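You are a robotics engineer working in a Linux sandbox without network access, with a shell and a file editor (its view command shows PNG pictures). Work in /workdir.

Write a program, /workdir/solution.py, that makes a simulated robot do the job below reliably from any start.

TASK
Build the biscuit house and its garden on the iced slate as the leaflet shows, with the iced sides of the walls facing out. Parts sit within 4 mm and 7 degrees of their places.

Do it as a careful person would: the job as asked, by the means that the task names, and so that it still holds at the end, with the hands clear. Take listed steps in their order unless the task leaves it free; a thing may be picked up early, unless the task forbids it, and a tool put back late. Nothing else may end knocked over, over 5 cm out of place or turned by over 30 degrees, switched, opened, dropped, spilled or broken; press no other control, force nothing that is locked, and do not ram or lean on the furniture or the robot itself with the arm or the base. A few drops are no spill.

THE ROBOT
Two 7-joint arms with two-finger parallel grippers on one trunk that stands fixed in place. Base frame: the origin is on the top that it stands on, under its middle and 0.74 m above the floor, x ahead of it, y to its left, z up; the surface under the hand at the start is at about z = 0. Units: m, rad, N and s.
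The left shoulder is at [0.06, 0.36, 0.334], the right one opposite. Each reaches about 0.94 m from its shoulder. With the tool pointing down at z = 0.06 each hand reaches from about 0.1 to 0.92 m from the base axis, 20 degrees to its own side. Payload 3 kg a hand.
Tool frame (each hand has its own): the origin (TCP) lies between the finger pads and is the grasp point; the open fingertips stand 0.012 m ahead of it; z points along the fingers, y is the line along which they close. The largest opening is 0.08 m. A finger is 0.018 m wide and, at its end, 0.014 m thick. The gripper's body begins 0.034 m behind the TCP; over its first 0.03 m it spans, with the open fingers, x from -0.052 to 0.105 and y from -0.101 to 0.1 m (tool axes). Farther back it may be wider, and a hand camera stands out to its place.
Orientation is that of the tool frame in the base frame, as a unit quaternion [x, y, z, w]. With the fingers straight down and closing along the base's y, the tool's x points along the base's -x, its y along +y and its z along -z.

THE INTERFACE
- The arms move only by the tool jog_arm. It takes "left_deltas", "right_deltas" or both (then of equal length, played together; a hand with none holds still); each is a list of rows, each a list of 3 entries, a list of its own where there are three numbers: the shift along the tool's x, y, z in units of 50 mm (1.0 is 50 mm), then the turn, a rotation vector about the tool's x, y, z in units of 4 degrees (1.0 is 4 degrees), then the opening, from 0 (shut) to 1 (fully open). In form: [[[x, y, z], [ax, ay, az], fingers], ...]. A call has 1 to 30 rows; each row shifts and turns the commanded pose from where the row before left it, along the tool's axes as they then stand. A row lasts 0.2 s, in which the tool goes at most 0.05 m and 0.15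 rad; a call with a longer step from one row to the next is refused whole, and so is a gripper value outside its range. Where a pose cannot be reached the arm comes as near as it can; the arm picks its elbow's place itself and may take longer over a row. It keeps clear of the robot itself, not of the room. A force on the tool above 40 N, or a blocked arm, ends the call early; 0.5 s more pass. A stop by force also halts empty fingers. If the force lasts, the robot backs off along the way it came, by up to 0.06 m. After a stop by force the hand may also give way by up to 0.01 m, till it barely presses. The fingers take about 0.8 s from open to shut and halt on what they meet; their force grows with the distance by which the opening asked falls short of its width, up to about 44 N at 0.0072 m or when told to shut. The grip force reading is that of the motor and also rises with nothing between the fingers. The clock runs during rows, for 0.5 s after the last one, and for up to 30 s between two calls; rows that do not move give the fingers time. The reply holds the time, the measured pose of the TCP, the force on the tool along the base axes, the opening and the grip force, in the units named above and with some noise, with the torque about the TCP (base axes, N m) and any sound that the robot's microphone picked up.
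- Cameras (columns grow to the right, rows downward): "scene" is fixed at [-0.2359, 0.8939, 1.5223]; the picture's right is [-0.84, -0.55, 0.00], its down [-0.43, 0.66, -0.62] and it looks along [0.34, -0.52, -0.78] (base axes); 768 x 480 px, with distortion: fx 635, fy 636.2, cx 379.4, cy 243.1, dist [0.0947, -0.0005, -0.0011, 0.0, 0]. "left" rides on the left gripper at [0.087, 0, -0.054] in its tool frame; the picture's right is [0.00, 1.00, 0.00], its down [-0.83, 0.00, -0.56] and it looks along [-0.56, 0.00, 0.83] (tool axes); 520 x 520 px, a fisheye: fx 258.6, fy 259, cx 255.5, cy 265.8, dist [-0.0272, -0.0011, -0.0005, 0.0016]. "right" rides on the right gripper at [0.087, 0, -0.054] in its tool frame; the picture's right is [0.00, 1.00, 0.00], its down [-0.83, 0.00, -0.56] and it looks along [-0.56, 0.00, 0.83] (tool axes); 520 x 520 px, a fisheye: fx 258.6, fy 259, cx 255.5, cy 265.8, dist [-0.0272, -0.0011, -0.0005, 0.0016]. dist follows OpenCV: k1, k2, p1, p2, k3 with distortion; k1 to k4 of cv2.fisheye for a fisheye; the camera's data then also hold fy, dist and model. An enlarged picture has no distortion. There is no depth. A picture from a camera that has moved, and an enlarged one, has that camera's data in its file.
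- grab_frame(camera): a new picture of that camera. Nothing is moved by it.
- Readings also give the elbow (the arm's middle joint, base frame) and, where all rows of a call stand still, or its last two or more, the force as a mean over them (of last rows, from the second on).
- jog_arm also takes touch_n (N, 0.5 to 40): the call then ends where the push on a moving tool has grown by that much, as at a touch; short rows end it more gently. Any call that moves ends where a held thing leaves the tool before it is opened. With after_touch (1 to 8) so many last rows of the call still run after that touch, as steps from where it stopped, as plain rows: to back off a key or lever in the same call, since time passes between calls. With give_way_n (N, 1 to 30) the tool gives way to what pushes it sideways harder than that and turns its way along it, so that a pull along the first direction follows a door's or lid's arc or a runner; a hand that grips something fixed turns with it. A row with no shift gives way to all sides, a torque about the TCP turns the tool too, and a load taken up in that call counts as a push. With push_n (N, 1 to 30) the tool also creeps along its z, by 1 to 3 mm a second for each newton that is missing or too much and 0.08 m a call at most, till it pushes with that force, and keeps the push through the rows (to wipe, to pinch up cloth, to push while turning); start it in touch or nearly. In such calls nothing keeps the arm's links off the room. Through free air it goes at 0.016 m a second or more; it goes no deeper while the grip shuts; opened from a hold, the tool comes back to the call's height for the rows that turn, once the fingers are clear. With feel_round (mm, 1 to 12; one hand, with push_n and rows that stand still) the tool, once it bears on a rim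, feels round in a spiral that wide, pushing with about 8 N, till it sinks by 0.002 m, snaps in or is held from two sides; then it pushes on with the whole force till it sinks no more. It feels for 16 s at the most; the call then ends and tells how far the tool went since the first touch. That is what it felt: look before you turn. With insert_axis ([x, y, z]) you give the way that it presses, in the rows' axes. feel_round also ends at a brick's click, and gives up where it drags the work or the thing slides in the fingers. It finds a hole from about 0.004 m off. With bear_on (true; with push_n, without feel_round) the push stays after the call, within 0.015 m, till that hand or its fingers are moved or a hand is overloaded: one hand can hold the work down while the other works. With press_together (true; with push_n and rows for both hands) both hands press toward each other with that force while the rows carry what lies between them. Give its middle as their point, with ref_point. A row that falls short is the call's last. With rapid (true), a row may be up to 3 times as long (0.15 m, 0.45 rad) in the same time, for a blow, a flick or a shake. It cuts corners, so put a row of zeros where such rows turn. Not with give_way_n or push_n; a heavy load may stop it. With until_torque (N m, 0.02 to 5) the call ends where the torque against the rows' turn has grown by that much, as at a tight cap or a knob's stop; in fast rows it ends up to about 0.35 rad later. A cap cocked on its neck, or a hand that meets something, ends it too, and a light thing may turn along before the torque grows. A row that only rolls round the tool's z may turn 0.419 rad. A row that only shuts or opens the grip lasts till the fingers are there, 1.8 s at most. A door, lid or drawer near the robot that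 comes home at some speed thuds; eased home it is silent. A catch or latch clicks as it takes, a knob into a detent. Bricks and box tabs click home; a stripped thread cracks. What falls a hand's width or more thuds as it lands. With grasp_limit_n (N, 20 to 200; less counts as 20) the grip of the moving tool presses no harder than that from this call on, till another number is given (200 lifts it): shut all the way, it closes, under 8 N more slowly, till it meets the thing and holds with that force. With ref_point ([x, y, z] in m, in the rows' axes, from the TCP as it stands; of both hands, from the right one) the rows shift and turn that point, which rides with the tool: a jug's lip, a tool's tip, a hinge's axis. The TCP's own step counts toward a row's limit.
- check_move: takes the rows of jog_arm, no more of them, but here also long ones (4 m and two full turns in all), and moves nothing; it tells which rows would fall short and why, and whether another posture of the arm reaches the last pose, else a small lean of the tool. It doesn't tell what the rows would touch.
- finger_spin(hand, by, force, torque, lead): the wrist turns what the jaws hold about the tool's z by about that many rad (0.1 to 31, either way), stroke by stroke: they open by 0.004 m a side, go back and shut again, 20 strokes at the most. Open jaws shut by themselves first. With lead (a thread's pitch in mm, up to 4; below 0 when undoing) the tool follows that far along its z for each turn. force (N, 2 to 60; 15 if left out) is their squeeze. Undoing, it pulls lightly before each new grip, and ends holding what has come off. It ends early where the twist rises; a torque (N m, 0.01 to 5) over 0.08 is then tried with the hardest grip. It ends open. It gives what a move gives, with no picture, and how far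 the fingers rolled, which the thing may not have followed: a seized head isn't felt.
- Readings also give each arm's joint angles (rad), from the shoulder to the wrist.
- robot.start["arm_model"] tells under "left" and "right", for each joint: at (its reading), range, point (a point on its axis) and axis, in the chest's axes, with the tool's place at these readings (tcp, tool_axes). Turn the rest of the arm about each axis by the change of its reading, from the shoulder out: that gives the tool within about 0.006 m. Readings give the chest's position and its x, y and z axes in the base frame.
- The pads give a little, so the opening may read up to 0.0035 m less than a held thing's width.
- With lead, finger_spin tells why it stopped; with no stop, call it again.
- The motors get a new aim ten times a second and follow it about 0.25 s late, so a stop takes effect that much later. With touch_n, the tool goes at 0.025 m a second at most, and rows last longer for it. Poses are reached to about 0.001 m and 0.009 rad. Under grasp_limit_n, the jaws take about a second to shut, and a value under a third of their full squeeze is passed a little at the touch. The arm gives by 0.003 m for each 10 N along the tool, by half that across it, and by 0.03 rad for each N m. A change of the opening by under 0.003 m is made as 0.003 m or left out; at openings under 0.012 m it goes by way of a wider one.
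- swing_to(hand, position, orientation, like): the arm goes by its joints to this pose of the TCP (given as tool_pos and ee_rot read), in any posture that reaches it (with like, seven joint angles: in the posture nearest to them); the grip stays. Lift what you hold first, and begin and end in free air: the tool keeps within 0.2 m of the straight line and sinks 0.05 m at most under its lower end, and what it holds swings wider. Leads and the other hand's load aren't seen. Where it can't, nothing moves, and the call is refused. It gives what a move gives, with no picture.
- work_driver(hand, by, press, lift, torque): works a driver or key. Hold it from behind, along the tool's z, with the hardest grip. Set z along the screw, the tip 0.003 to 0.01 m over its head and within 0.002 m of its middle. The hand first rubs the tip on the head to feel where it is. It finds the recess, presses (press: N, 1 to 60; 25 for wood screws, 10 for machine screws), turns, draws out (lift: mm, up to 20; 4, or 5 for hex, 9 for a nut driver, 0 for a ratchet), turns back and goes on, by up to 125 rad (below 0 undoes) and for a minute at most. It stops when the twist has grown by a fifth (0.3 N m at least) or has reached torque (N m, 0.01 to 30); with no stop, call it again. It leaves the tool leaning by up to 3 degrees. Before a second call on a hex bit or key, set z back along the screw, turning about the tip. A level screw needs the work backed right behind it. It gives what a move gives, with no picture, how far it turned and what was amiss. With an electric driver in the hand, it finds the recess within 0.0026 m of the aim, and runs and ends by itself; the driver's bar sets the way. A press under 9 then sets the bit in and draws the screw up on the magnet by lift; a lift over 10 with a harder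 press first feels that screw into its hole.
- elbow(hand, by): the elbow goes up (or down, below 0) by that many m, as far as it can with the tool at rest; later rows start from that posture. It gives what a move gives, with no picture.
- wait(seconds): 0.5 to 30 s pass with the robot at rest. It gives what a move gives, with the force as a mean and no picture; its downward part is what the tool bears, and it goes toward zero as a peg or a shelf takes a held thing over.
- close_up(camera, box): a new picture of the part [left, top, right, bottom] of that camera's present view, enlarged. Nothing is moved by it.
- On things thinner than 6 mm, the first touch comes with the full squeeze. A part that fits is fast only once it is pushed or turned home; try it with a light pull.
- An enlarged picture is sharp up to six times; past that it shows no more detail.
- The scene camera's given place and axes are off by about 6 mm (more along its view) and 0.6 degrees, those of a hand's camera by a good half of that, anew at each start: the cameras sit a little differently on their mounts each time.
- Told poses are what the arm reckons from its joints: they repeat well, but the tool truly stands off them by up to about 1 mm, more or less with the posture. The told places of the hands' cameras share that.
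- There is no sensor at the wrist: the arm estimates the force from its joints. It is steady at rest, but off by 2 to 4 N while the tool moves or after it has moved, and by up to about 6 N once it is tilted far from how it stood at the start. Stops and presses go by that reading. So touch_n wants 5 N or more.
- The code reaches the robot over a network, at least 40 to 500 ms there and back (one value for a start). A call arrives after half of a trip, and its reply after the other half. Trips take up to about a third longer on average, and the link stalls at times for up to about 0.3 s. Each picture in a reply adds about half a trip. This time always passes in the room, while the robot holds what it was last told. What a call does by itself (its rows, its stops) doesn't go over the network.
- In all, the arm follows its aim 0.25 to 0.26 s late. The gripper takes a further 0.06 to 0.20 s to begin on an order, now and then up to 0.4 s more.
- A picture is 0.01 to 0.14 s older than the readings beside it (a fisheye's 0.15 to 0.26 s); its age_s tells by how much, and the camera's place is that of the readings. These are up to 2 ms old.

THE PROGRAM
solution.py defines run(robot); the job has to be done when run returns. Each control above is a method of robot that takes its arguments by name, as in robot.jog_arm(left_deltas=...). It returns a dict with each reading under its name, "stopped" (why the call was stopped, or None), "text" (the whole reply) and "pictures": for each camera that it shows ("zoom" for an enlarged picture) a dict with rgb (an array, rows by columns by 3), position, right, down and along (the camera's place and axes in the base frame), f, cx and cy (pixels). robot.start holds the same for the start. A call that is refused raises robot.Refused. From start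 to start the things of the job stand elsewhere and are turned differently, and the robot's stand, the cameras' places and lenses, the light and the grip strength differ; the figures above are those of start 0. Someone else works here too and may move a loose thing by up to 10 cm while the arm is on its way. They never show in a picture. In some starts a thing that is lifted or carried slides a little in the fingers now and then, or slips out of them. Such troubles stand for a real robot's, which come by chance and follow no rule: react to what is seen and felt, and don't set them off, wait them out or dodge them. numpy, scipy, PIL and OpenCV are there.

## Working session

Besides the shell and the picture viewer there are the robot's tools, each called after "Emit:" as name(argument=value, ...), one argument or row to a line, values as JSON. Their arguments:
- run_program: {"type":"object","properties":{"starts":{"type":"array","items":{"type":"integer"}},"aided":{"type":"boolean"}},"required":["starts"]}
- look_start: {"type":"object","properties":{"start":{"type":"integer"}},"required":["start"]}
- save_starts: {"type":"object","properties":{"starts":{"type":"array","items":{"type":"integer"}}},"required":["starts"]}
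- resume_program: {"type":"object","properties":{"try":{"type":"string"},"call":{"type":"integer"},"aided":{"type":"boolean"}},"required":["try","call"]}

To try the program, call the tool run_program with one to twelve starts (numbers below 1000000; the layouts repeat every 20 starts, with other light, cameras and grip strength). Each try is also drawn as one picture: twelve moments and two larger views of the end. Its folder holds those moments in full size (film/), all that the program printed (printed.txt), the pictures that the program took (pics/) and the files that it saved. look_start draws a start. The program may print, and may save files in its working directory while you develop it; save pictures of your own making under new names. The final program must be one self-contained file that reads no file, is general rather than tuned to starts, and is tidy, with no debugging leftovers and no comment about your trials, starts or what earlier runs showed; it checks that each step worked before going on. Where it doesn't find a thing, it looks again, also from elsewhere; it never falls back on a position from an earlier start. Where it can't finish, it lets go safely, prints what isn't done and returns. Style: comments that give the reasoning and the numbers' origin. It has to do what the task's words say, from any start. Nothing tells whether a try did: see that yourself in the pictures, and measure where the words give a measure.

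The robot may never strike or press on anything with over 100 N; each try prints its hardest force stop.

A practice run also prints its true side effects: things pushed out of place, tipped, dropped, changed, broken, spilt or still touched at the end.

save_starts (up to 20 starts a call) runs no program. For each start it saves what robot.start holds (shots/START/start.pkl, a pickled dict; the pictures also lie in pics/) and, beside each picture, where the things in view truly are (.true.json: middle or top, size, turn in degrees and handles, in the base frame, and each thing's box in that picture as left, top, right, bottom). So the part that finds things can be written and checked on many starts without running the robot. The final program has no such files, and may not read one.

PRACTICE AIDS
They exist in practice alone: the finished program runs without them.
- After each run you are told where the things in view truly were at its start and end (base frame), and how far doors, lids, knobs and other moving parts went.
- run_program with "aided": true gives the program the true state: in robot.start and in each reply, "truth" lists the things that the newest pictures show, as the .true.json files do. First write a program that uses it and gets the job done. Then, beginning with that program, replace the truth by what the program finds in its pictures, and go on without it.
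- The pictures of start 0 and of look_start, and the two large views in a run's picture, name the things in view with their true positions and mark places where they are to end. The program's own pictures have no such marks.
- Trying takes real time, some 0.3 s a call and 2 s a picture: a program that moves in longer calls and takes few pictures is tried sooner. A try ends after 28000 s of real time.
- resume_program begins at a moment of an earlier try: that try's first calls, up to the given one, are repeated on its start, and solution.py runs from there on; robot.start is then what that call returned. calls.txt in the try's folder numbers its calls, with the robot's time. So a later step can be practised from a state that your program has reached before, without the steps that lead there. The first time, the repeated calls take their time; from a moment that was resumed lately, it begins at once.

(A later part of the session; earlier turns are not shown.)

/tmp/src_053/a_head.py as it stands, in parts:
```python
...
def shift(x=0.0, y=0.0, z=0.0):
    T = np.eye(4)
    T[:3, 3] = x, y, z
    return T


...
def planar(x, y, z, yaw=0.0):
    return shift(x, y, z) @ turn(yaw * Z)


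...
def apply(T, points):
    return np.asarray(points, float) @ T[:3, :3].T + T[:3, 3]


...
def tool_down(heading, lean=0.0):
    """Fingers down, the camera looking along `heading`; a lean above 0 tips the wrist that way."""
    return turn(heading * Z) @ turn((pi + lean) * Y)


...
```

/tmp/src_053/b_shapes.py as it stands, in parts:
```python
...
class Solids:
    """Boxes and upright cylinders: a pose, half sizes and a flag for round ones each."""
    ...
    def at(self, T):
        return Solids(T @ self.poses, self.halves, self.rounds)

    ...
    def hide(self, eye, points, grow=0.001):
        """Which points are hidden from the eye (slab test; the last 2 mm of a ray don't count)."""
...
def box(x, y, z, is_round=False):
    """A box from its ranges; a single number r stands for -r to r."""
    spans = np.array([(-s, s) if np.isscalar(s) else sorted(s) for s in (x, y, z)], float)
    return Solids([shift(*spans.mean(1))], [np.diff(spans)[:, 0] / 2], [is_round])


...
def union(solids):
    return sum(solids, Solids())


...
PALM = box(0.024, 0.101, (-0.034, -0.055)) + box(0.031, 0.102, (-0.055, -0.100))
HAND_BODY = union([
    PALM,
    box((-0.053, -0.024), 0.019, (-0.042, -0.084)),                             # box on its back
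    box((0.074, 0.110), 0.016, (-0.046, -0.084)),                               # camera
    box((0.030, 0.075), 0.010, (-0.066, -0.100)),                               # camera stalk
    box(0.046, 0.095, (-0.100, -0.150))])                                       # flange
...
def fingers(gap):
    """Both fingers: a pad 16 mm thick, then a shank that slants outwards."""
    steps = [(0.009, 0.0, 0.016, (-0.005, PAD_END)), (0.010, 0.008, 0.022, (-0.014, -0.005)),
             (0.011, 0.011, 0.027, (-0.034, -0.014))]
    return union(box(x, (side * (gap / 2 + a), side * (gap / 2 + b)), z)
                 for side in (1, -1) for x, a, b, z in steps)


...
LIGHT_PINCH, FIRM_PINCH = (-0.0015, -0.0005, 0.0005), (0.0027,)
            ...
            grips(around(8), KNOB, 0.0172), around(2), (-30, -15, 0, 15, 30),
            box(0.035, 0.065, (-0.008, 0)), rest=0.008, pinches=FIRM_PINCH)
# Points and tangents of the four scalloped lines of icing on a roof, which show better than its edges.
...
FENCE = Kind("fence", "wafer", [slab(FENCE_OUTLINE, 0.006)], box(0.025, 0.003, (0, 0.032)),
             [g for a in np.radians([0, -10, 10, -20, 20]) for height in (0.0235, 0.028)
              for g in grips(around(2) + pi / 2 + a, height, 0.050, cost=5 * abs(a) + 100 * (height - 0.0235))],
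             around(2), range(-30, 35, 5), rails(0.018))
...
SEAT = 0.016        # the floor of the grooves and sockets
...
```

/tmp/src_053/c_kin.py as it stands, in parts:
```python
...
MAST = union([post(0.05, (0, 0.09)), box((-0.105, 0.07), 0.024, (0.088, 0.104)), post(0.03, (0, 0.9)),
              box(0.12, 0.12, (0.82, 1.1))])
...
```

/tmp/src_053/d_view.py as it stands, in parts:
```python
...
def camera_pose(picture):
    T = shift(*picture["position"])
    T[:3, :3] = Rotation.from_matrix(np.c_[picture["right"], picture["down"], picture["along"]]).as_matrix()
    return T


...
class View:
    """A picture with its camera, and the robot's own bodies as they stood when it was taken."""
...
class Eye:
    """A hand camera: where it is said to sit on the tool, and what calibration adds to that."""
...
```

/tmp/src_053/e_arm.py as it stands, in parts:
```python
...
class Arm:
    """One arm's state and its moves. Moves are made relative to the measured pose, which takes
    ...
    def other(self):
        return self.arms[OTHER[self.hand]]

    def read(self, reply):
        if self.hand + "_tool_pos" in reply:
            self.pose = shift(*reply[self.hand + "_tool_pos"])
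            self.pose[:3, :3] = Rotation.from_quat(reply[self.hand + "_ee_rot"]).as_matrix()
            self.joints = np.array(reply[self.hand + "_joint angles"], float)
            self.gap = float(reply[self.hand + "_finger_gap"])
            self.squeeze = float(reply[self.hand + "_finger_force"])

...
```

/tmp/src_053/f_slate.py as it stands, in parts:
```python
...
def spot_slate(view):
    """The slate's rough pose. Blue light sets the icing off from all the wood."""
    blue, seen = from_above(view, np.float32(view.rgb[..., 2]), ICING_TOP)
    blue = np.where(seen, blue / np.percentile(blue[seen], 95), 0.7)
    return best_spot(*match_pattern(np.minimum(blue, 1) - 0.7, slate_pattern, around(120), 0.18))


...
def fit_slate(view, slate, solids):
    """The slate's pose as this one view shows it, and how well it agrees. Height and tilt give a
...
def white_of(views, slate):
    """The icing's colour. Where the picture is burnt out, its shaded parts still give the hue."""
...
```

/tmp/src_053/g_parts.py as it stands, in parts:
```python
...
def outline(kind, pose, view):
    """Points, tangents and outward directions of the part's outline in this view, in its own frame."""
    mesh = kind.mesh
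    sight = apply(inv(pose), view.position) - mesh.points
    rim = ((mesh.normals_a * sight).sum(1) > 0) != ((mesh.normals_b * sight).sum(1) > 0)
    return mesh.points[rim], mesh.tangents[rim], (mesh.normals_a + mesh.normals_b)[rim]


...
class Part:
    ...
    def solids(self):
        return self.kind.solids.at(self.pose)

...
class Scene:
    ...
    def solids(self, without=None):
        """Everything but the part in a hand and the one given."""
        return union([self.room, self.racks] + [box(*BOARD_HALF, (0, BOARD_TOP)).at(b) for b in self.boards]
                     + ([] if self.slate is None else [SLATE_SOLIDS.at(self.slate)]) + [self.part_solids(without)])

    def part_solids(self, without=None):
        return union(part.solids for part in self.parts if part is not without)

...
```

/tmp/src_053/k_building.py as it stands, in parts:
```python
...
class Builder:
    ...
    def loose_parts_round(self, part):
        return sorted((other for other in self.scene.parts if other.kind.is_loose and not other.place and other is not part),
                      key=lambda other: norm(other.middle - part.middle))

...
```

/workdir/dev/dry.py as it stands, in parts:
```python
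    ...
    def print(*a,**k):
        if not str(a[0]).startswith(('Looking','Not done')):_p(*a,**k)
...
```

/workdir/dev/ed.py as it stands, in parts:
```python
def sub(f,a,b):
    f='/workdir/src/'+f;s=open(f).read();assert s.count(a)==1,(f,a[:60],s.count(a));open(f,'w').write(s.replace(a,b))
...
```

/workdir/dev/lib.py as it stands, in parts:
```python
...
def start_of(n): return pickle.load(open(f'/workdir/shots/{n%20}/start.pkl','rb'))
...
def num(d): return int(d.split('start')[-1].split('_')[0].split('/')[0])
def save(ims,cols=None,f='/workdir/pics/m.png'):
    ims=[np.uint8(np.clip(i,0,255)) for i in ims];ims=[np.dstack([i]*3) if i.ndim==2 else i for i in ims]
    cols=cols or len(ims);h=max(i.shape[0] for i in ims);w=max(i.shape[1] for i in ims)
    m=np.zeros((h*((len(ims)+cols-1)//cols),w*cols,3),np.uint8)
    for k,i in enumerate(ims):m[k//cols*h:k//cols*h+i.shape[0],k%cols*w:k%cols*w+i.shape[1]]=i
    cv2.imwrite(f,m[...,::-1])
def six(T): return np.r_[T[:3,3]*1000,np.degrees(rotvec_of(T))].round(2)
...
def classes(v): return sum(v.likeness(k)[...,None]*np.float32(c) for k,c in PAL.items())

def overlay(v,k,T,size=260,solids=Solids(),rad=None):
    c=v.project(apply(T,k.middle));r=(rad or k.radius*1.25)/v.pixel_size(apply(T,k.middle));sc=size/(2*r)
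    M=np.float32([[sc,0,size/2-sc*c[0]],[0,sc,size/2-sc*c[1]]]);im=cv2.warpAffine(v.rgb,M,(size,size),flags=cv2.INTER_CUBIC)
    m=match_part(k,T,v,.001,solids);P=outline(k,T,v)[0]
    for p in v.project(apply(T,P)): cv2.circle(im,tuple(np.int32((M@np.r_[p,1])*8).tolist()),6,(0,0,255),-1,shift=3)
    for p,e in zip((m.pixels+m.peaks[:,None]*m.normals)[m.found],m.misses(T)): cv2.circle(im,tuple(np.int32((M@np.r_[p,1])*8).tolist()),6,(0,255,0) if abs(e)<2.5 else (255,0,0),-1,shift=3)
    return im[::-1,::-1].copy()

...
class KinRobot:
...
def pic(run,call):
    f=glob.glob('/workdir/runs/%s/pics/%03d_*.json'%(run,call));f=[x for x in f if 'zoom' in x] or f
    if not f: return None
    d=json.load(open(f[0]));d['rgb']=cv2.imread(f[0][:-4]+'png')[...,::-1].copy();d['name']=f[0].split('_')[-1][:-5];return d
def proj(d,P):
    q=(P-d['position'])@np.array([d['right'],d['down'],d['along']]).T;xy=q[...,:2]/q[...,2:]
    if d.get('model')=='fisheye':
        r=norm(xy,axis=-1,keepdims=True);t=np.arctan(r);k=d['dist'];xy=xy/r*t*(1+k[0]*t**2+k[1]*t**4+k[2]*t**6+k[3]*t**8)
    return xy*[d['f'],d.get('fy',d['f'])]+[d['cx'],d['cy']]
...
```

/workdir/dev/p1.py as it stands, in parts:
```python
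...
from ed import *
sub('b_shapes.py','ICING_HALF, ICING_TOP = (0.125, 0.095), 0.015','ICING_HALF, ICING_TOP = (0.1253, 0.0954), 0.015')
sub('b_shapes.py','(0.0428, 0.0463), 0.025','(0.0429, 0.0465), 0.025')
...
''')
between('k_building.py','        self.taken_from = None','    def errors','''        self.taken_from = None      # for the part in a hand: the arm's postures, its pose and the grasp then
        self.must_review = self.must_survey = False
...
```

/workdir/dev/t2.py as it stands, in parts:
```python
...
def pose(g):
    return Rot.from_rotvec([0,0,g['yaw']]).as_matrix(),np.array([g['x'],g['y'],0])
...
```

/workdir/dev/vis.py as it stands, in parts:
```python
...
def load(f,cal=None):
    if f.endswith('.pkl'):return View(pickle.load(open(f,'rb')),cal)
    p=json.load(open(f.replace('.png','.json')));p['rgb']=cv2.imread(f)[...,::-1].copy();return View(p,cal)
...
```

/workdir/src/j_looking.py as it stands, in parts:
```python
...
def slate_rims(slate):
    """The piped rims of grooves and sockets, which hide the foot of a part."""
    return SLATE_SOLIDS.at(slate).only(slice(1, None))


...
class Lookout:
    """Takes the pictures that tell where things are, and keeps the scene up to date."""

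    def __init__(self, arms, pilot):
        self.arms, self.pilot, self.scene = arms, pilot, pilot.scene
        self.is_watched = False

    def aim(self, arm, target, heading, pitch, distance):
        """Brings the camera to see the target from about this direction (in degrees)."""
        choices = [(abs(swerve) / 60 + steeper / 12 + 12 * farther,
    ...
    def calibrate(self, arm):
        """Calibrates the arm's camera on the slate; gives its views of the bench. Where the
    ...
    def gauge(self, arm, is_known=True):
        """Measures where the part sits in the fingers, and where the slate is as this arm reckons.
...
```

View /workdir/pics/m.png

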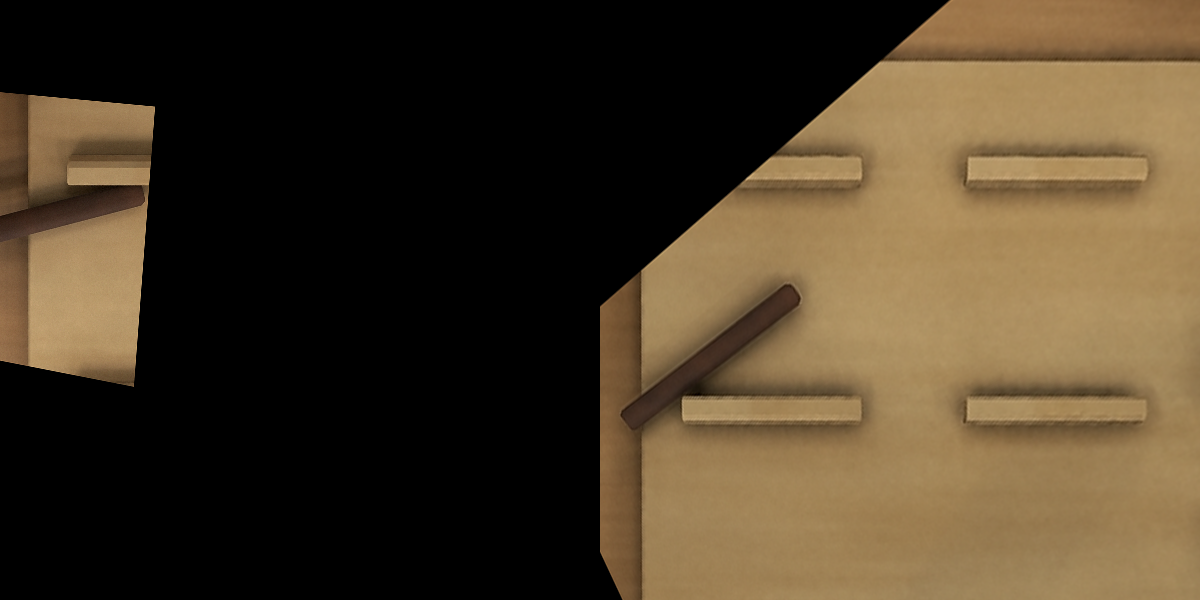

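```bash
cd /workdir && export OMP_NUM_THREADS=1 && python - <<'E'
exec(open('/workdir/dev/ed.py').read())
sub('b_shapes.py','''            box(0.035, 0.065, (-0.008, 0)), rest=0.008, pinches=FIRM_PINCH)''','''            union(box(0.031, 0.005, (-0.008, 0)).at(shift(y=y)) for y in (-0.04, 0.04)), rest=0.008, pinches=FIRM_PINCH)''')
sub('k_building.py','''        return sorted((other for other in self.scene.parts if other.kind.is_loose and not other.place and other is not part),
                      key=lambda other: norm(other.middle - part.middle))''','''        loose = [other for other in self.scene.parts if other.kind.is_loose and not other.place and other is not part]
        return sorted(loose, key=lambda other: norm(other.middle - part.middle))''')
E
cat > dev/seq.py <<'E'
exec(open('/workdir/dev/lib.py').read())
run=sys.argv[1];a,b=map(int,sys.argv[2:4]);out=''
for l in open('/workdir/runs/%s/calls.txt'%run):
    w=l.split();n=int(w[0])
    if not a<=n<=b: continue
    if w[3] in('grab_frame','close_up'):
        d=pic(run,n)
        if d and d['position'][2]<.21 and d['along'][2]<-.6: out+='\n%d %ss %s %s '%(n,w[1],d['name'],np.int32(np.multiply(d['position'],1000)))
        else: out+='p'
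    else: out+={'jog_arm':'j','swing_to':'S','wait':'w'}[w[3]]
print(out)
E
python dev/seq.py 053_start187 1100 1460
```

```text
ppSwppSwppSjpjjjjjjjSwpSwpSSwpSwpSSwppSwppSwppSwppSwppSwppSwppSwppSjpjjjjjjjSwpSwpSSwpSwpSSwppSwppSwppSwppSwppSwppSwppSwppSwppSwppSwppSw
1236 2236.0s zoom [301 385 183] pSwppSwppSwppSwppSjpjSjpjSjpjjjjjjSwpSwpSSwpSwpSSwppSwppSwppSwppSwppSwppSwppSwppSjpjSjpjjjjjjjjSSSSwppjjppjjppjjjppjSjpjjjjjSwpSwpSSSSwpSwpSSwppSwppSwppSwppSwppSwppSwppSwppSwp
1412 2601.0s left [277 -36 163] Swp
1416 2609.8s left [276 -35 145] SwppSwppSwppSwppSwppSwppSwpSwpSSwpSwpSS
```

```bash
cd /workdir && export OMP_NUM_THREADS=1 && cat > dev/seq.py <<'E'
exec(open('/workdir/dev/lib.py').read())
def index(run):
    ns=sorted({int(f.split('/')[-1].split('_')[0]) for f in glob.glob('/workdir/runs/%s/pics/*.json'%run)}-{0})
    cs=[int(l.split()[0]) for l in open('/workdir/runs/%s/calls.txt'%run) if l.split()[3] in('grab_frame','close_up')]
    return ns,cs
if __name__=='__main__':
    run=sys.argv[1];ns,cs=index(run);print(len(ns),len(cs),ns[:20],cs[:20],ns[-8:],cs[-8:])
E
python dev/seq.py 053_start187; ls runs/053_start187/pics | grep json | sort -n | tail -12 | tr '\n' ' '
```

```text
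431 431 [7, 11, 15, 18, 22, 23, 27, 28, 32, 33, 37, 38, 44, 48, 52, 55, 59, 60, 64, 65] [6, 9, 12, 15, 18, 19, 22, 23, 26, 27, 30, 31, 36, 39, 42, 45, 48, 49, 52, 53] [1508, 1509, 1512, 1513, 1516, 1519, 1523, 1526] [1435, 1436, 1439, 1440, 1443, 1446, 1450, 1453]
1499_right.json 1500_zoom.json 1504_right.json 1505_zoom.json 1508_right.json 1509_zoom.json 1512_right.json 1513_zoom.json 1516_zoom.json 1519_zoom.json 1523_zoom.json 1526_zoom.json 
```

```bash
cd /workdir && export OMP_NUM_THREADS=1 && cat >> dev/lib.py <<'E'
@functools.cache
def pic_index(run):
    ns=sorted({int(f.split('/')[-1].split('_')[0]) for f in glob.glob('/workdir/runs/%s/pics/*.json'%run)}-{0})
    return dict(zip([int(l.split()[0]) for l in open('/workdir/runs/%s/calls.txt'%run) if l.split()[3] in('grab_frame','close_up')],ns))
def cpic(run,call): return pic(run,pic_index(run)[call])
def sheet(run,calls,cols=4,size=300):
    ims=[]
    for c in calls:
        im=cv2.resize(cpic(run,c)['rgb'],(size,size),interpolation=cv2.INTER_AREA)[::-1,::-1].copy();cv2.putText(im,str(c),(4,16),0,.55,(0,255,255),2);ims.append(im)
    save(ims,cols)
E
cat > dev/seq.py <<'E'
exec(open('/workdir/dev/lib.py').read())
run=sys.argv[1];a,b=map(int,sys.argv[2:4]);out=''
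for l in open('/workdir/runs/%s/calls.txt'%run):
    w=l.split();n=int(w[0])
    if not a<=n<=b: continue
    if w[3] in('grab_frame','close_up'):
        d=cpic(run,n)
        if out.endswith(('j','jp')) and d['along'][2]<-.7: out+='\n%d %s %s '%(n,d['name'],np.int32(np.multiply(d['position'],1000)))
        else: out+='p'
    else: out+={'jog_arm':'j','swing_to':'S','wait':'w'}[w[3]]
print(re.sub(r'j{9,}',lambda m:'(j%d)'%len(m[0]),re.sub(r'(S+wpp){6,}','<survey>',re.sub(r'(S+wp){3,4}(?!p)','<review>',out))))
E
python dev/seq.py 053_start187 880 1460
```

```text
SSSwppjjp
889 left [227  66 151] jjp
893 left [227  65 132] jjjp
898 left [228  65 191] jSSSj
904 zoom [263 359 179] jjjjjjjSSwppjjp
920 left [312  32 145] jjjjp
926 left [312  31 126] jjp
930 left [300  14 146] jp
933 left [310  28 147] jjjjjp
940 left [310  29 128] jjSSj<review>SSS(j11)<review><survey>SSSSjpjjjjjjjSSSSwppjj
1039 zoom [321 199 245] pjjjjj
1046 zoom [321 199 245] pjjj
1051 zoom [321 199 245] pSj
1055 zoom [288 337 192] jjjjjjSwpSwpjjSSwpSwp<survey>Sj
1112 zoom [301 342 183] jjjjjjj<review><survey>Sj
1168 zoom [301 385 183] jjjjjjj<review><survey>SjpjSjpjSj
1264 zoom [293 382 188] jjjjjj<review><survey>SjpjSjpjjjjjjjjSSSSwppjj
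1341 left [277 -36 163] pjj
1345 left [276 -35 145] pjjj
1350 zoom [277 -34 204] pjSj
1355 zoom [273  26 210] jjjjj<review><survey><review>SS
```

```bash
cd /workdir && export OMP_NUM_THREADS=1 && python - <<'E'
exec(open('/workdir/dev/lib.py').read())
r='053_start187';I=pic_index(r);print([c for c in I if 900<c<985 or 1015<c<1038 or 1250<c<1258 or 1315<c<1340])
sheet(r,[904,920,926,930,933,939,940,1055,1112,1168,1264,1355])
E
```

```text
[904, 915, 916, 919, 920, 925, 926, 929, 930, 932, 933, 939, 940, 948, 951, 955, 972, 975, 980, 983, 1016, 1022, 1035, 1036, 1252, 1253, 1256, 1316, 1319, 1323, 1337, 1338]
```

View /workdir/pics/m.png

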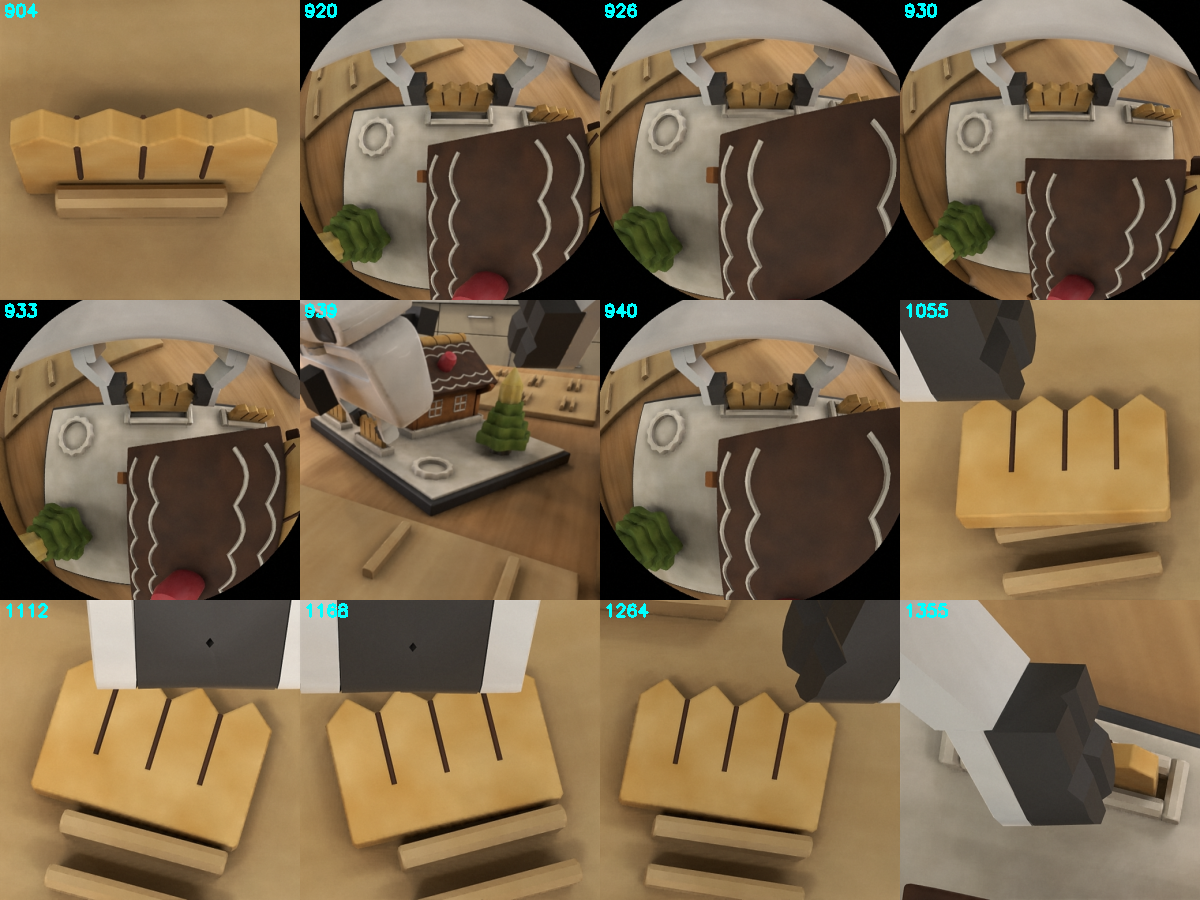

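```bash
cd /workdir && export OMP_NUM_THREADS=1 && sed -n '905,972p' runs/053_start187/calls.txt | awk '{printf "%s:%s %.1f | ",$1,substr($4,1,1),$2-l; l=$2}'; python - <<'E'
exec(open('/workdir/dev/lib.py').read())
r='053_start187';ims=[]
for c in (915,919,925,929,932,939,920,926):
    d=cpic(r,c);P=np.array([.284,-.021,.045 if c!=915 else .1]);p=proj(d,P);rad=.045*d['f']/norm(P-d['position']);s=150/rad
    im=cv2.warpAffine(d['rgb'],np.float32([[s,0,150-s*p[0]],[0,s,150-s*p[1]]]),(300,300),flags=cv2.INTER_CUBIC)[::-1,::-1].copy();cv2.putText(im,str(c),(4,16),0,.55,(0,255,255),2);ims.append(im)
save(ims,4)
e=Eye(start_of(7)['pictures']['left'],Arm('left',KinRobot(7),{}).pose)
for c in (889,893,904,916,920,926,930,933,940):
    d=cpic(r,c);C=np.eye(4);C[:3,:3]=np.array([d['right'],d['down'],d['along']]).T;C[:3,3]=d['position'];T=C@inv(e.mount)
    print(c,d['name'],six(inv(planar(.318,.052,0,radians(-28))@shift(.004,-.08,SEAT)@tool_down(-pi/2))@T))
E
```

```text
905:j 1623.2 | 906:j 0.9 | 907:j 1.1 | 908:j 2.1 | 909:j 2.1 | 910:j 1.9 | 911:j 2.4 | 912:s 3.0 | 913:s 2.2 | 914:w 1.2 | 915:c 0.2 | 916:g 0.3 | 917:j 2.4 | 918:j 1.5 | 919:c 0.2 | 920:g 0.5 | 921:j 2.0 | 922:j 0.9 | 923:j 1.0 | 924:j 2.9 | 925:c 0.2 | 926:g 0.4 | 927:j 2.0 | 928:j 2.5 | 929:c 0.2 | 930:g 0.5 | 931:j 2.5 | 932:c 0.2 | 933:g 0.4 | 934:j 2.1 | 935:j 0.9 | 936:j 0.9 | 937:j 0.9 | 938:j 2.9 | 939:c 0.2 | 940:g 0.4 | 941:j 2.0 | 942:j 2.3 | 943:s 3.1 | 944:s 2.2 | 945:j 1.4 | 946:s 2.2 | 947:w 1.2 | 948:c 0.2 | 949:s 3.6 | 950:w 1.3 | 951:c 0.2 | 952:s 2.2 | 953:s 2.9 | 954:w 1.2 | 955:c 0.2 | 956:s 5.4 | 957:s 2.6 | 958:s 2.6 | 959:j 1.6 | 960:j 4.1 | 961:j 0.9 | 962:j 0.9 | 963:j 2.7 | 964:j 9.3 | 965:j 1.8 | 966:j 2.1 | 967:j 1.1 | 968:j 1.7 | 969:j 1.9 | 970:s 3.3 | 971:w 1.2 | 972:c 0.2 | 889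 left [ -1.96 -92.3  -49.24   0.9   26.63  -0.13]
893 left [ -2.34 -91.94 -30.07   0.85  26.93   0.25]
904 zoom [ 354.29 -140.54  -83.84   20.23   12.45 -115.96]
916 left [  -2.09    0.47 -224.41   -0.19   20.33   -0.26]
920 left [ -1.34   0.74 -49.37  -0.7   20.28   0.01]
926 left [ -1.81   1.36 -30.41  -0.86  20.52   0.  ]
930 left [ -6.73   0.06 -40.27  -1.23  31.02  -0.61]
933 left [ -2.04   0.36 -48.98  -0.4   22.76   0.19]
940 left [ -2.71   0.04 -30.21  -0.48  22.33   0.1 ]
```

View /workdir/pics/m.png

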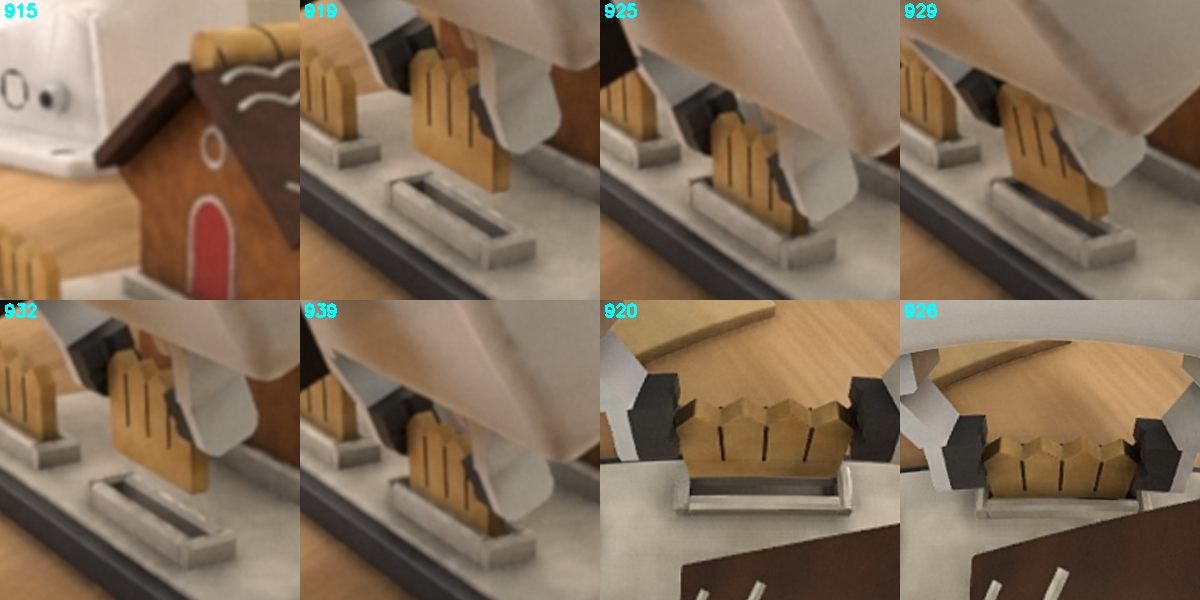

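```bash
cd /workdir && sed -n '4,26p;62,142p' src/d_view.py; sed -n '/^def agreement/,/^$/p;/^def white_of/,$p' src/f_slate.py; sed -n '1336,1363p' runs/053_start187/calls.txt | awk '{printf "%s:%s %.1f | ",$1,substr($4,1,1),$2-l; l=$2}'
```

```text
IMAGE_CIRCLE = 270      # px; the fisheye's picture is black beyond about 285
FISHEYE_OFFSET = (-0.4, -0.13)      # px; by this much it differs from its own enlargements

# Colours with the icing taken as white: log(R/G), log(G/B) and log(G), then the spread of each.
# They were measured on the parts and the bench under several lights, and hardly differ between those.
COLOURS = {"biscuit": ((0.44, 0.49, -0.8), (0.06, 0.08, 0.5)),
           "wafer": ((0.22, 0.47, -0.4), (0.05, 0.05, 0.4)),
           "chocolate": ((0.28, 0.14, -1.4), (0.085, 0.095, 0.35)),
           "green": ((-0.22, 0.67, -0.7), (0.08, 0.16, 0.6)),
           "meringue": ((0.08, 0.53, -0.4), (0.04, 0.09, 0.5)),
           "sugar": ((0.02, 0.04, -0.3), (0.07, 0.06, 0.45)),
           "red": ((1.0, -0.02, -1.2), (0.3, 0.12, 0.6)),
           "board": ((0.155, 0.28, -0.5), (0.035, 0.04, 0.5)),
           "table": ((0.24, 0.33, -0.6), (0.035, 0.045, 0.5))}


class Lens:
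    """A hand camera's projection: the fisheye, or the plain pinhole of an enlarged picture."""

    def __init__(self, picture):
        self.focal = np.array([picture["f"], picture.get("fy", picture["f"])])
        self.centre = np.array([picture["cx"], picture["cy"]])
        self.size = np.array(picture["rgb"].shape[1::-1])
    rows = np.resize(flat, (len(flat) // 4096 + 1, 4096, 2))
    values = cv2.remap(image, rows, None, cv2.INTER_LINEAR, borderMode=cv2.BORDER_REPLICATE)
    return values.reshape(-1, *image.shape[2:])[:len(flat)].reshape(pixels.shape[:-1] + image.shape[2:])


class View:
    """A picture with its camera, and the robot's own bodies as they stood when it was taken."""

    def __init__(self, picture, eye, robot_bodies):
        self.rgb, self.lens, self.eye, self.robot_bodies = picture["rgb"], Lens(picture), eye, robot_bodies
        self.told = camera_pose(picture)
        self.tool = self.told @ inv(eye.mount)

    @property
    def camera(self):
        return self.told @ self.eye.correction

    @property
    def position(self):
        return self.camera[:3, 3]

    def open_pixels(self):
        """1 where the picture shows the room, 0 where the robot is in the way."""
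        coarse = np.stack(np.meshgrid(*(np.arange(2.5, n, 6) for n in self.lens.size)), -1)
        rays = self.lens.rays(coarse.reshape(-1, 2)) @ self.camera[:3, :3].T
        ends = self.position + rays * np.minimum(1, self.position[2] / np.maximum(-rays[:, 2:], 1e-3))
        hidden = self.robot_bodies.hide(self.position, ends, 0.002).reshape(coarse.shape[:2])
        return np.float32(np.kron(~hidden, np.ones((6, 6))))

    def colour_odds(self):
        """For each colour, how likely each pixel is to be of it rather than of any other."""
        smooth = cv2.GaussianBlur(np.float32(self.rgb), (0, 0), 0.7)
        r, g, b = cv2.split(np.log((smooth + 2) / self.eye.white))
        tints = cv2.merge([r - g, g - b, g])
        burnt = smooth[..., [0, 1, 1]] > 249       # there the true numbers may be any amount higher
        density = {}
        for name, (mean, spread) in COLOURS.items():
            off = (tints - np.float32(mean)) / np.float32(spread)
            off[burnt & (off < 0)] *= 0.3
            density[name] = np.exp(-0.5 * np.einsum("ijk,ijk->ij", off, off)) / np.float32(np.prod(spread))
        total = sum(density.values()) + 15      # the rest: a colour that is none of these
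        yellow = density["wafer"] + density["meringue"]
        for name in ("wafer", "meringue"):      # only their red tells these two apart
            density[name] = np.where(burnt[..., 0], yellow, density[name])
        return {name: np.uint8(255 * d / total) for name, d in density.items()}

    def likeness(self, colours):
        return sum(np.float32(self.colour_odds[name]) for name in colours.split()) / 255

    def project(self, points):
        camera = self.camera
        return self.lens.project((points - camera[:3, 3]) @ camera[:3, :3])

    def is_open(self, pixels):
        return self.lens.covers(pixels) & (sample(self.open_pixels, pixels) > 0.5)

    def pixel_size(self, point):
        """What one pixel measures at that point."""
        return norm(point - self.position) / self.lens.focal[0]

    def sees(self, points, solids=Solids()):
        return self.lens.covers(self.project(points)) & ~(self.robot_bodies + solids).hide(self.position, points)


class Eye:
    """A hand camera: where it is said to sit on the tool, and what calibration adds to that."""

    def __init__(self, picture, tool):
        self.lens, self.mount = Lens(picture), inv(tool) @ camera_pose(picture)
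        self.correction = np.eye(4)
        self.white = np.ones(3, np.float32)

    def box_round(self, points, tool):
        """The square of the fisheye's picture that holds these points; 90 px is the sharpest."""
        pixels = self.lens.project(apply(inv(tool @ self.mount @ self.correction), points))
        low, high = pixels.min(0), pixels.max(0)
        half = np.clip((high - low).max() / 2 + 4, 45, self.lens.size.min() / 2)
        middle = np.clip((low + high) / 2, half, self.lens.size - half)
        return [int(v) for v in np.r_[middle - half, middle + half]]
def agreement(matches, pose):
    """The share of the edge points in sight that the pictures show where this pose puts them."""
    hits = sum((np.abs(m.misses(pose)) < 2).sum() for m in matches)
    return hits / max(sum(len(m.points) for m in matches), 12)

def white_of(views, slate):
    """The icing's colour. Where the picture is burnt out, its shaded parts still give the hue."""
    spots = apply(slate, np.stack(np.meshgrid(np.linspace(-0.12, 0.12, 120), np.linspace(-0.09, 0.09, 90),
                                              [ICING_TOP]), -1).reshape(-1, 3))
    colours = np.concatenate([sample(np.float32(v.rgb), v.project(spots[v.sees(spots)])) for v in views])
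    green = np.median(colours[:, 1])
    unburnt = colours[(colours.max(1) < 245) & (colours[:, 1] > 0.6 * green)]
    return np.float32(green * np.median(unburnt / unburnt[:, 1:2], 0))
1336:w 2466.3 | 1337:c 0.2 | 1338:g 0.3 | 1339:j 2.4 | 1340:j 1.5 | 1341:g 0.1 | 1342:g 0.4 | 1343:j 2.0 | 1344:j 3.0 | 1345:g 0.2 | 1346:g 0.4 | 1347:j 2.4 | 1348:j 2.1 | 1349:j 1.1 | 1350:c 0.2 | 1351:g 0.4 | 1352:j 9.3 | 1353:s 1.4 | 1354:j 1.7 | 1355:c 0.2 | 1356:j 3.5 | 1357:j 1.9 | 1358:j 1.3 | 1359:j 1.1 | 1360:j 1.6 | 1361:s 2.5 | 1362:w 1.2 | 1363:c 0.2 | 
```

```bash
cd /workdir && export OMP_NUM_THREADS=1 && cat >> dev/lib.py <<'E'
def rview(run,call,eye,gap=.08,others=Solids()):
    d=cpic(run,call);tool=camera_pose(d)@inv(eye.mount)
    return View(d,eye,(PALM+fingers(gap)).at(tool)+MAST+others)
def reyes(run):
    f='/tmp/eyes_%s.pkl'%run;b=Builder(KinRobot(num(run)));C=list(pic_index(run));out=[]
    old=pickle.load(open(f,'rb')) if os.path.exists(f) else None
    for i,a in enumerate(b.arms):
        d=json.load(open('/workdir/runs/%s/pics/000_%s.json'%(run,a.hand)));d['rgb']=np.zeros((520,520,3));a.eye=Eye(d,a.pose)
        if old: a.eye.correction,a.eye.white,s=old[i]
        else:
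            vs=[rview(run,c,a.eye) for c in C[12*i:12*i+12]];s=calibrate(a.eye,vs[1:4]+vs[:1]+vs[4::2],spot_slate(vs[0]));a.eye.white=white_of(vs[1:4],s)
        out.append((a.eye.correction,a.eye.white,s))
    pickle.dump(out,open(f,'wb'));b.scene.slate=out[0][2];return b
E
cat > /tmp/f1.py <<'E'
exec(open('/workdir/dev/lib.py').read())
r='053_start187';b=reyes(r);L,R=b.arms;print(six(b.scene.slate),L.eye.white,R.eye.white)
note=lambda *w:print(*w);show=lambda T:six(T).round(1)
for p in b.places[:14]:
    q=Part(p.kind,b.scene.slate@p.pose);q.place=p;b.scene.parts.append(q)
L.load=Part(FENCE,np.eye(4));L.squeeze=20;ims=[]
for c in (920,926,933,940):
    own=rview(r,c,L.eye,.048);L.pose=own.tool;w=rview(r,c-1,R.eye,.08,(HAND_BODY+fingers(.048)).at(L.pose))
    if c in(920,933):L.grasp=inv(b.scene.slate@b.places[14].way[0])@L.pose
    def both(arm,part):
        return own,w,fit_slate(w,b.scene.slate,b.scene.part_solids()+part.solids)[0]
    b.lookout.both_views=both;g=L.grasp;print(c);b.lookout.gauge(L);print('change',six(inv(g)@L.grasp))
    S=b.scene.part_solids()+slate_rims(b.scene.slate)
    if c in(926,940):
        for v in (own,w):
            T=L.pose@inv(g);ims.append(overlay(v,FENCE,T,300,S));rgb=v.rgb;v.rgb=np.uint8(classes(v));ims.append(overlay(v,FENCE,T,300,S));v.rgb=rgb
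save(ims,4)
E
time python /tmp/f1.py
```

```text
[318.38  51.45   0.02   0.    -0.   -27.95] [175.8189 165.2109 146.5705] [174.6115 160.8027 142.1878]
920
  held [(128, 0.99), (7, 0.5), (83, 0.43)] [1.5, 0.0, -0.5, 0.1, -0.0, 0.1, 0.6, -0.1, -0.3, -0.0, -0.0, 0.0, -0.0, -0.0]
  held [(126, 0.99), (12, 0.0), (83, 0.59)] [1.3, 0.1, -0.4, -0.0, -0.0, 0.1, -0.1, -0.1, -0.2, -0.8, 2.9, -0.3, -0.0, -0.0]
  held [(126, 0.99), (12, 0.0), (80, 0.61)] [1.3, 0.1, -0.4, -0.0, -0.0, 0.1, -2.7, -0.1, 0.2, -0.7, 2.7, -0.2, -0.0, -0.0]
change [-0.62  0.07  0.26  0.04  0.05 -0.04]
926
  held [(89, 0.99), (1, 0.0), (45, 0.42)] [1.3, -0.3, 0.6, -0.0, -0.0, 0.2, 0.2, 0.0, 0.2, -0.0, 2.3, -0.1, -0.0, -0.0]
  held [(89, 0.99), (2, 0.0), (44, 0.5)] [1.6, -0.3, 0.3, -0.0, -0.0, 0.2, -0.4, -0.1, -0.2, -0.3, 4.1, 1.3, -0.0, -0.0]
  held [(89, 0.99), (2, 0.0), (44, 0.52)] [1.6, -0.3, 0.4, -0.0, -0.0, 0.2, 0.5, 0.0, 0.1, -0.1, 0.3, 0.4, -0.0, -0.0]
change [ 2.57  0.    3.13  0.16 -6.32 -0.39]
933
  held [(130, 0.99), (8, 0.5), (82, 0.35)] [1.9, -0.3, -0.4, -0.0, -0.0, 0.1, -0.0, -0.1, -0.1, 0.0, 0.2, 0.2, -0.0, -0.0]
  held [(130, 0.99), (9, 0.5), (82, 0.61)] [1.6, -0.5, -0.3, -0.0, -0.0, 0.2, -0.7, 1.0, 0.4, -1.8, 1.3, 0.1, -0.0, -0.0]
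  held [(130, 0.99), (7, 0.58), (82, 0.46)] [1.8, -0.3, -0.4, -0.0, -0.0, 0.1, -0.5, -0.7, 0.6, -0.3, 0.8, 1.2, -0.0, -0.0]
change [ 0.83 -0.91 -0.42  1.83 -1.34 -0.11]
940
  held [(101, 0.99), (0, 0.0), (49, 0.45)] [2.0, -0.9, 0.3, -0.1, -0.0, 0.2, -0.1, -0.0, -0.0, -0.0, 0.1, 0.1, -0.0, -0.0]
  held [(101, 0.99), (0, 0.0), (45, 0.62)] [1.9, -1.0, 0.3, -0.0, -0.0, 0.2, 0.0, -0.1, -0.2, -0.6, 1.9, 3.0, -0.0, -0.0]
  held [(101, 0.99), (0, 0.0), (45, 0.62)] [1.9, -1.0, 0.3, -0.0, -0.0, 0.2, 0.0, -0.1, -0.2, -0.6, 1.9, 3.0, -0.0, -0.0]
change [ 0.08  0.17  0.18  0.62 -1.92 -3.03]
real	0m6.683s
user	0m6.482s
sys	0m0.168s
```

View /workdir/pics/m.png

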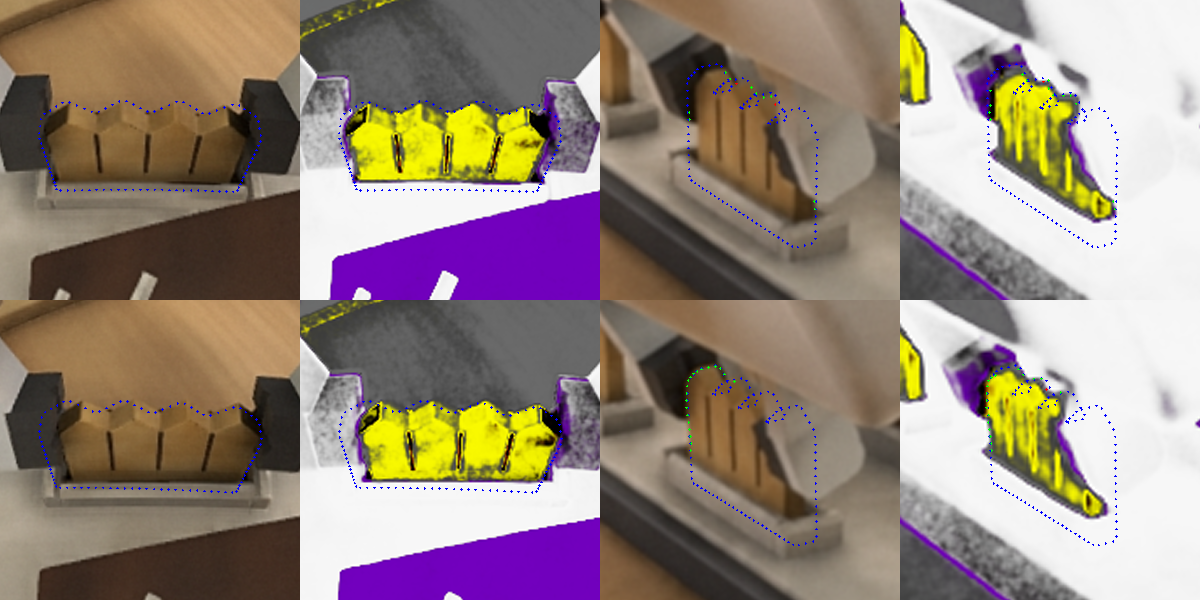

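```bash
cd /workdir && export OMP_NUM_THREADS=1 && sed -n '/    def hide/,/^$/p' src/b_shapes.py; sed -n '/^PALM/,/^HAND_BODY/p' src/b_shapes.py; cat > /tmp/f2.py <<'E'
exec(open('/workdir/dev/lib.py').read())
r='053_start187';b=reyes(r);L,R=b.arms
for c,w in ((920,0),(926,2)):
    own=rview(r,c,L.eye,.048);T=b.scene.slate@b.places[14].way[w];P=apply(T,outline(FENCE,T,own)[0]);print(c,len(P),own.position)
    print('hand',own.robot_bodies.hide(own.position,P).sum(),'rims',slate_rims(b.scene.slate).hide(own.position,P).sum(),[(p.kind.name,int(h)) for p in b.places[:14] if (h:=p.kind.solids.at(b.scene.slate@p.pose).hide(own.position,P).sum())])
E
python /tmp/f2.py; for s in 163 164 165 166 168 170 177 178 179; do grep -B12 "seated fence" runs/052_start$s/log.txt | grep "held" | sed 's/.*held \[([0-9]*, [0-9.]*), \(.*\))\] .*/\1)/' | tr '\n' ';' | tr -d ' ' | cut -c1-260; echo; done
```

```text
    def hide(self, eye, points, grow=0.001):
        """Which points are hidden from the eye (slab test; the last 2 mm of a ray don't count)."""
        start = self._local(eye[None])
        step = self._local(points - 0.002 * unit(points - eye)) - start + 1e-12
        half = self.halves[:, None] + grow
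        a, b = (-half - start) / step, (half - start) / step
        enter, leave = np.minimum(a, b).max(2), np.maximum(a, b).min(2)
        return ((enter < leave) & (enter < 1) & (leave > 0)).any(0)

PALM = box(0.024, 0.101, (-0.034, -0.055)) + box(0.031, 0.102, (-0.055, -0.100))
HAND_BODY = union([
920 91 [0.3158 0.0289 0.1422]
hand 84 rims 0 []
926 91 [0.3158 0.028  0.1236]
hand 83 rims 31 []
(73,0.96),(48,0.79);(72,0.81),(65,0.74);(76,0.75),(70,0.84);(41,0.76),(32,1.0);(68,0.91),(60,0.85);(67,0.91),(63,0.95);697!!jog_armleftthelefttoolwentsincethefirsttouch:[-0.0004,0.0,-0.0063]|stoppedinrow2(lefthand):itsankandbearsagain,orisheldfromtwosides;thec

(64,0.94),(64,0.64);(66,0.86),(38,0.79);(65,0.85),(38,0.82);(36,0.97),(4,0.17);(36,0.97),(4,0.25);(67,0.9),(36,0.72);(68,0.74),(38,0.68);(75,0.84),(39,0.79);(44,0.66),(3,0.08);(44,0.68),(3,0.25);(72,0.43),(29,0.93);(71,0.87),(36,0.86);(71,0.93),(59,0.83);928!!

(65,0.86),(8,0.58);(66,0.86),(35,0.54);(67,0.91),(34,0.74);(32,0.81),(9,0.67);(31,0.94),(9,0.75);(66,0.86),(57,0.82);(64,0.83),(40,0.8);(64,0.84),(39,0.79);(32,0.91),(3,0.0);(33,0.85),(3,0.25);

(65,0.85),(58,0.83);(64,0.89),(61,0.74);(64,0.91),(60,0.8);(34,0.88),(24,0.79);(33,0.85),(26,0.81);

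(68,0.96),(0,0.0);(68,0.9),(65,0.85);(33,0.97),(29,0.76);(66,0.97),(0,0.0);(63,1.0),(66,0.76);911!!jog_armleftthelefttoolwentsincethefirsttouch:[-0.0009,0.0013,-0.007]|stoppedinrow2(lefthand):itsankandbearsagain,orisheldfromtwosides;thecommandedposeisnowthemea

(84,0.68),(67,0.76);(84,0.86),(78,0.68);(84,0.96),(76,0.74);(84,0.96),(79,0.68);(84,0.99),(79,0.68);(48,1.0),(43,0.88);(65,1.0),(65,0.91);(67,1.0),(67,1.0);(36,1.0),(36,1.0);

(75,0.96),(37,0.7);(75,0.97),(69,0.83);991!!jog_armrighttherighttoolwentsincethefirsttouch:[-0.0015,-0.0008,-0.007]|stoppedinrow2(righthand):itsankandbearsagain,orisheldfromtwosides;thecommandedposeisnowthemeasuredoneF[-3.1,2.0,1.7]gap0.0483;991felt['headpan,t

(68,0.99),(0,0.0);(68,0.99),(62,0.84);(68,0.99),(62,0.85);(35,1.0),(25,0.64);(34,1.0),(26,0.65);(66,0.91),(0,0.0);(66,0.91),(65,0.49);(62,0.9),(62,0.69);(63,0.94),(65,0.66);(65,0.94),(64,0.64);(34,0.85),(28,0.71);(35,0.77),(29,0.93);

(67,0.9),(50,0.78);(67,0.79),(43,0.74);(66,0.92),(42,0.76);(35,1.0),(8,0.5);(68,0.88),(49,0.76);(68,0.79),(55,0.67);(68,0.84),(55,0.84);(37,0.86),(17,0.82);(37,0.92),(21,0.76);
```

```bash
cd /workdir && export OMP_NUM_THREADS=1 && python - <<'E'
exec(open('/workdir/dev/lib.py').read())
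for n in (7,0,3):
    b=Builder(KinRobot(n));print([six(a.eye.mount) for a in b.arms])
b=reyes('053_start187');print([six(a.eye.mount) for a in b.arms],[six(a.eye.correction) for a in b.arms])
E
```

```text
[array([ 85.5 ,   0.5 , -53.3 , -26.75, -26.82,  87.04]), array([ 86.4 ,  -1.43, -53.8 , -26.81, -26.83,  87.06])]
[array([ 85.6 ,   0.4 , -53.5 , -26.81, -26.75,  87.19]), array([ 86.4 ,  -1.3 , -53.8 , -26.8 , -26.73,  87.18])]
[array([ 85.6 ,   0.5 , -53.5 , -26.79, -26.86,  87.02]), array([ 86.4 ,  -1.1 , -53.9 , -26.82, -26.83,  87.05])]
[array([ 31.7 ,  35.2 , -22.1 , -26.76, -26.88,  87.12]), array([178.3 , 147.87, -45.1 , -26.9 , -26.84,  87.23])] [array([ 4.41,  1.06,  3.15, -0.06,  0.25, -0.36]), array([ 0.1 , -2.32,  2.63,  0.1 ,  0.2 , -0.24])]
```

```bash
cd /workdir && export OMP_NUM_THREADS=1 && sed -i "s/d\['rgb'\]=np.zeros((520,520,3));a.eye=Eye(d,a.pose)/d['rgb']=np.zeros((520,520,3));a.eye.lens=Lens(d)/" dev/lib.py && rm /tmp/eyes_* && python /tmp/f1.py
```

```text
[318.38  51.44   0.02   0.    -0.   -27.95] [175.9334 165.3125 146.6546] [174.6115 160.8027 142.1882]
920
  held [(145, 0.99), (67, 0.61), (44, 0.66)] [1.5, -0.0, -0.5, 0.1, -0.0, 0.1, 0.6, -0.0, -0.3, -0.0, 0.0, -0.2, -0.0, -0.0]
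  held [(143, 1.0), (67, 0.61), (45, 0.69)] [1.3, 0.0, -0.4, 0.0, -0.0, 0.0, 0.9, -0.5, -0.5, 0.3, -0.4, -0.3, -0.0, -0.0]
  held [(143, 1.0), (69, 0.67), (45, 0.69)] [1.3, 0.1, -0.3, -0.0, -0.0, 0.0, -1.6, -1.0, -0.1, 0.3, 4.7, -0.3, -0.0, -0.0]
change [-0.55  0.02  0.32  0.02 -0.03  0.18]
926
  held [(107, 1.0), (36, 0.61), (4, 0.0)] [1.5, -0.4, 0.5, -0.0, -0.0, 0.2, 0.1, -0.0, 0.2, 0.0, -0.3, -0.0, -0.0, 0.0]
  held [(108, 1.0), (36, 0.67), (13, 0.15)] [1.5, -0.4, 0.5, -0.0, 0.0, 0.2, -2.8, -0.2, 1.8, 0.7, -5.6, 0.1, -0.0, -0.0]
  held [(91, 1.0), (70, 0.53), (30, 0.87)] [1.2, -0.5, 0.7, -0.0, -0.0, 0.3, 0.2, 0.5, 2.5, 0.3, 7.6, 1.3, -0.0, -0.0]
change [-8.04 -0.49  6.1  -0.54 10.37 -1.2 ]
933
  held [(147, 0.99), (67, 0.66), (40, 0.65)] [1.6, -0.4, -0.3, -0.0, 0.0, 0.2, -0.2, -0.0, 0.2, -0.0, 0.8, -0.0, -0.0, 0.0]
  held [(147, 0.98), (66, 0.65), (40, 0.62)] [1.6, -0.4, -0.4, 0.0, -0.0, 0.2, -0.5, 0.2, 0.3, -0.3, 1.3, -0.3, -0.0, 0.0]
change [ 0.26  0.01 -0.2   0.03 -0.82  0.02]
940
  held [(121, 0.98), (36, 0.58), (3, 0.0)] [1.9, -0.7, 0.3, -0.1, -0.0, 0.1, -0.1, 0.0, 0.0, 0.0, -0.2, -0.0, -0.0, 0.0]
  held [(122, 0.98), (35, 0.8), (6, 0.08)] [2.0, -0.7, 0.2, -0.1, -0.0, 0.1, -2.9, 0.7, 1.8, -0.2, -4.5, -0.8, -0.0, 0.0]
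  held [(121, 0.98), (64, 0.47), (30, 0.73)] [1.9, -0.7, 0.3, -0.1, -0.0, 0.1, -0.4, -0.3, 1.2, 0.2, 4.0, 1.0, -0.0, 0.0]
change [ 2.53 -0.64 -2.05  0.21  4.46  0.85]
```

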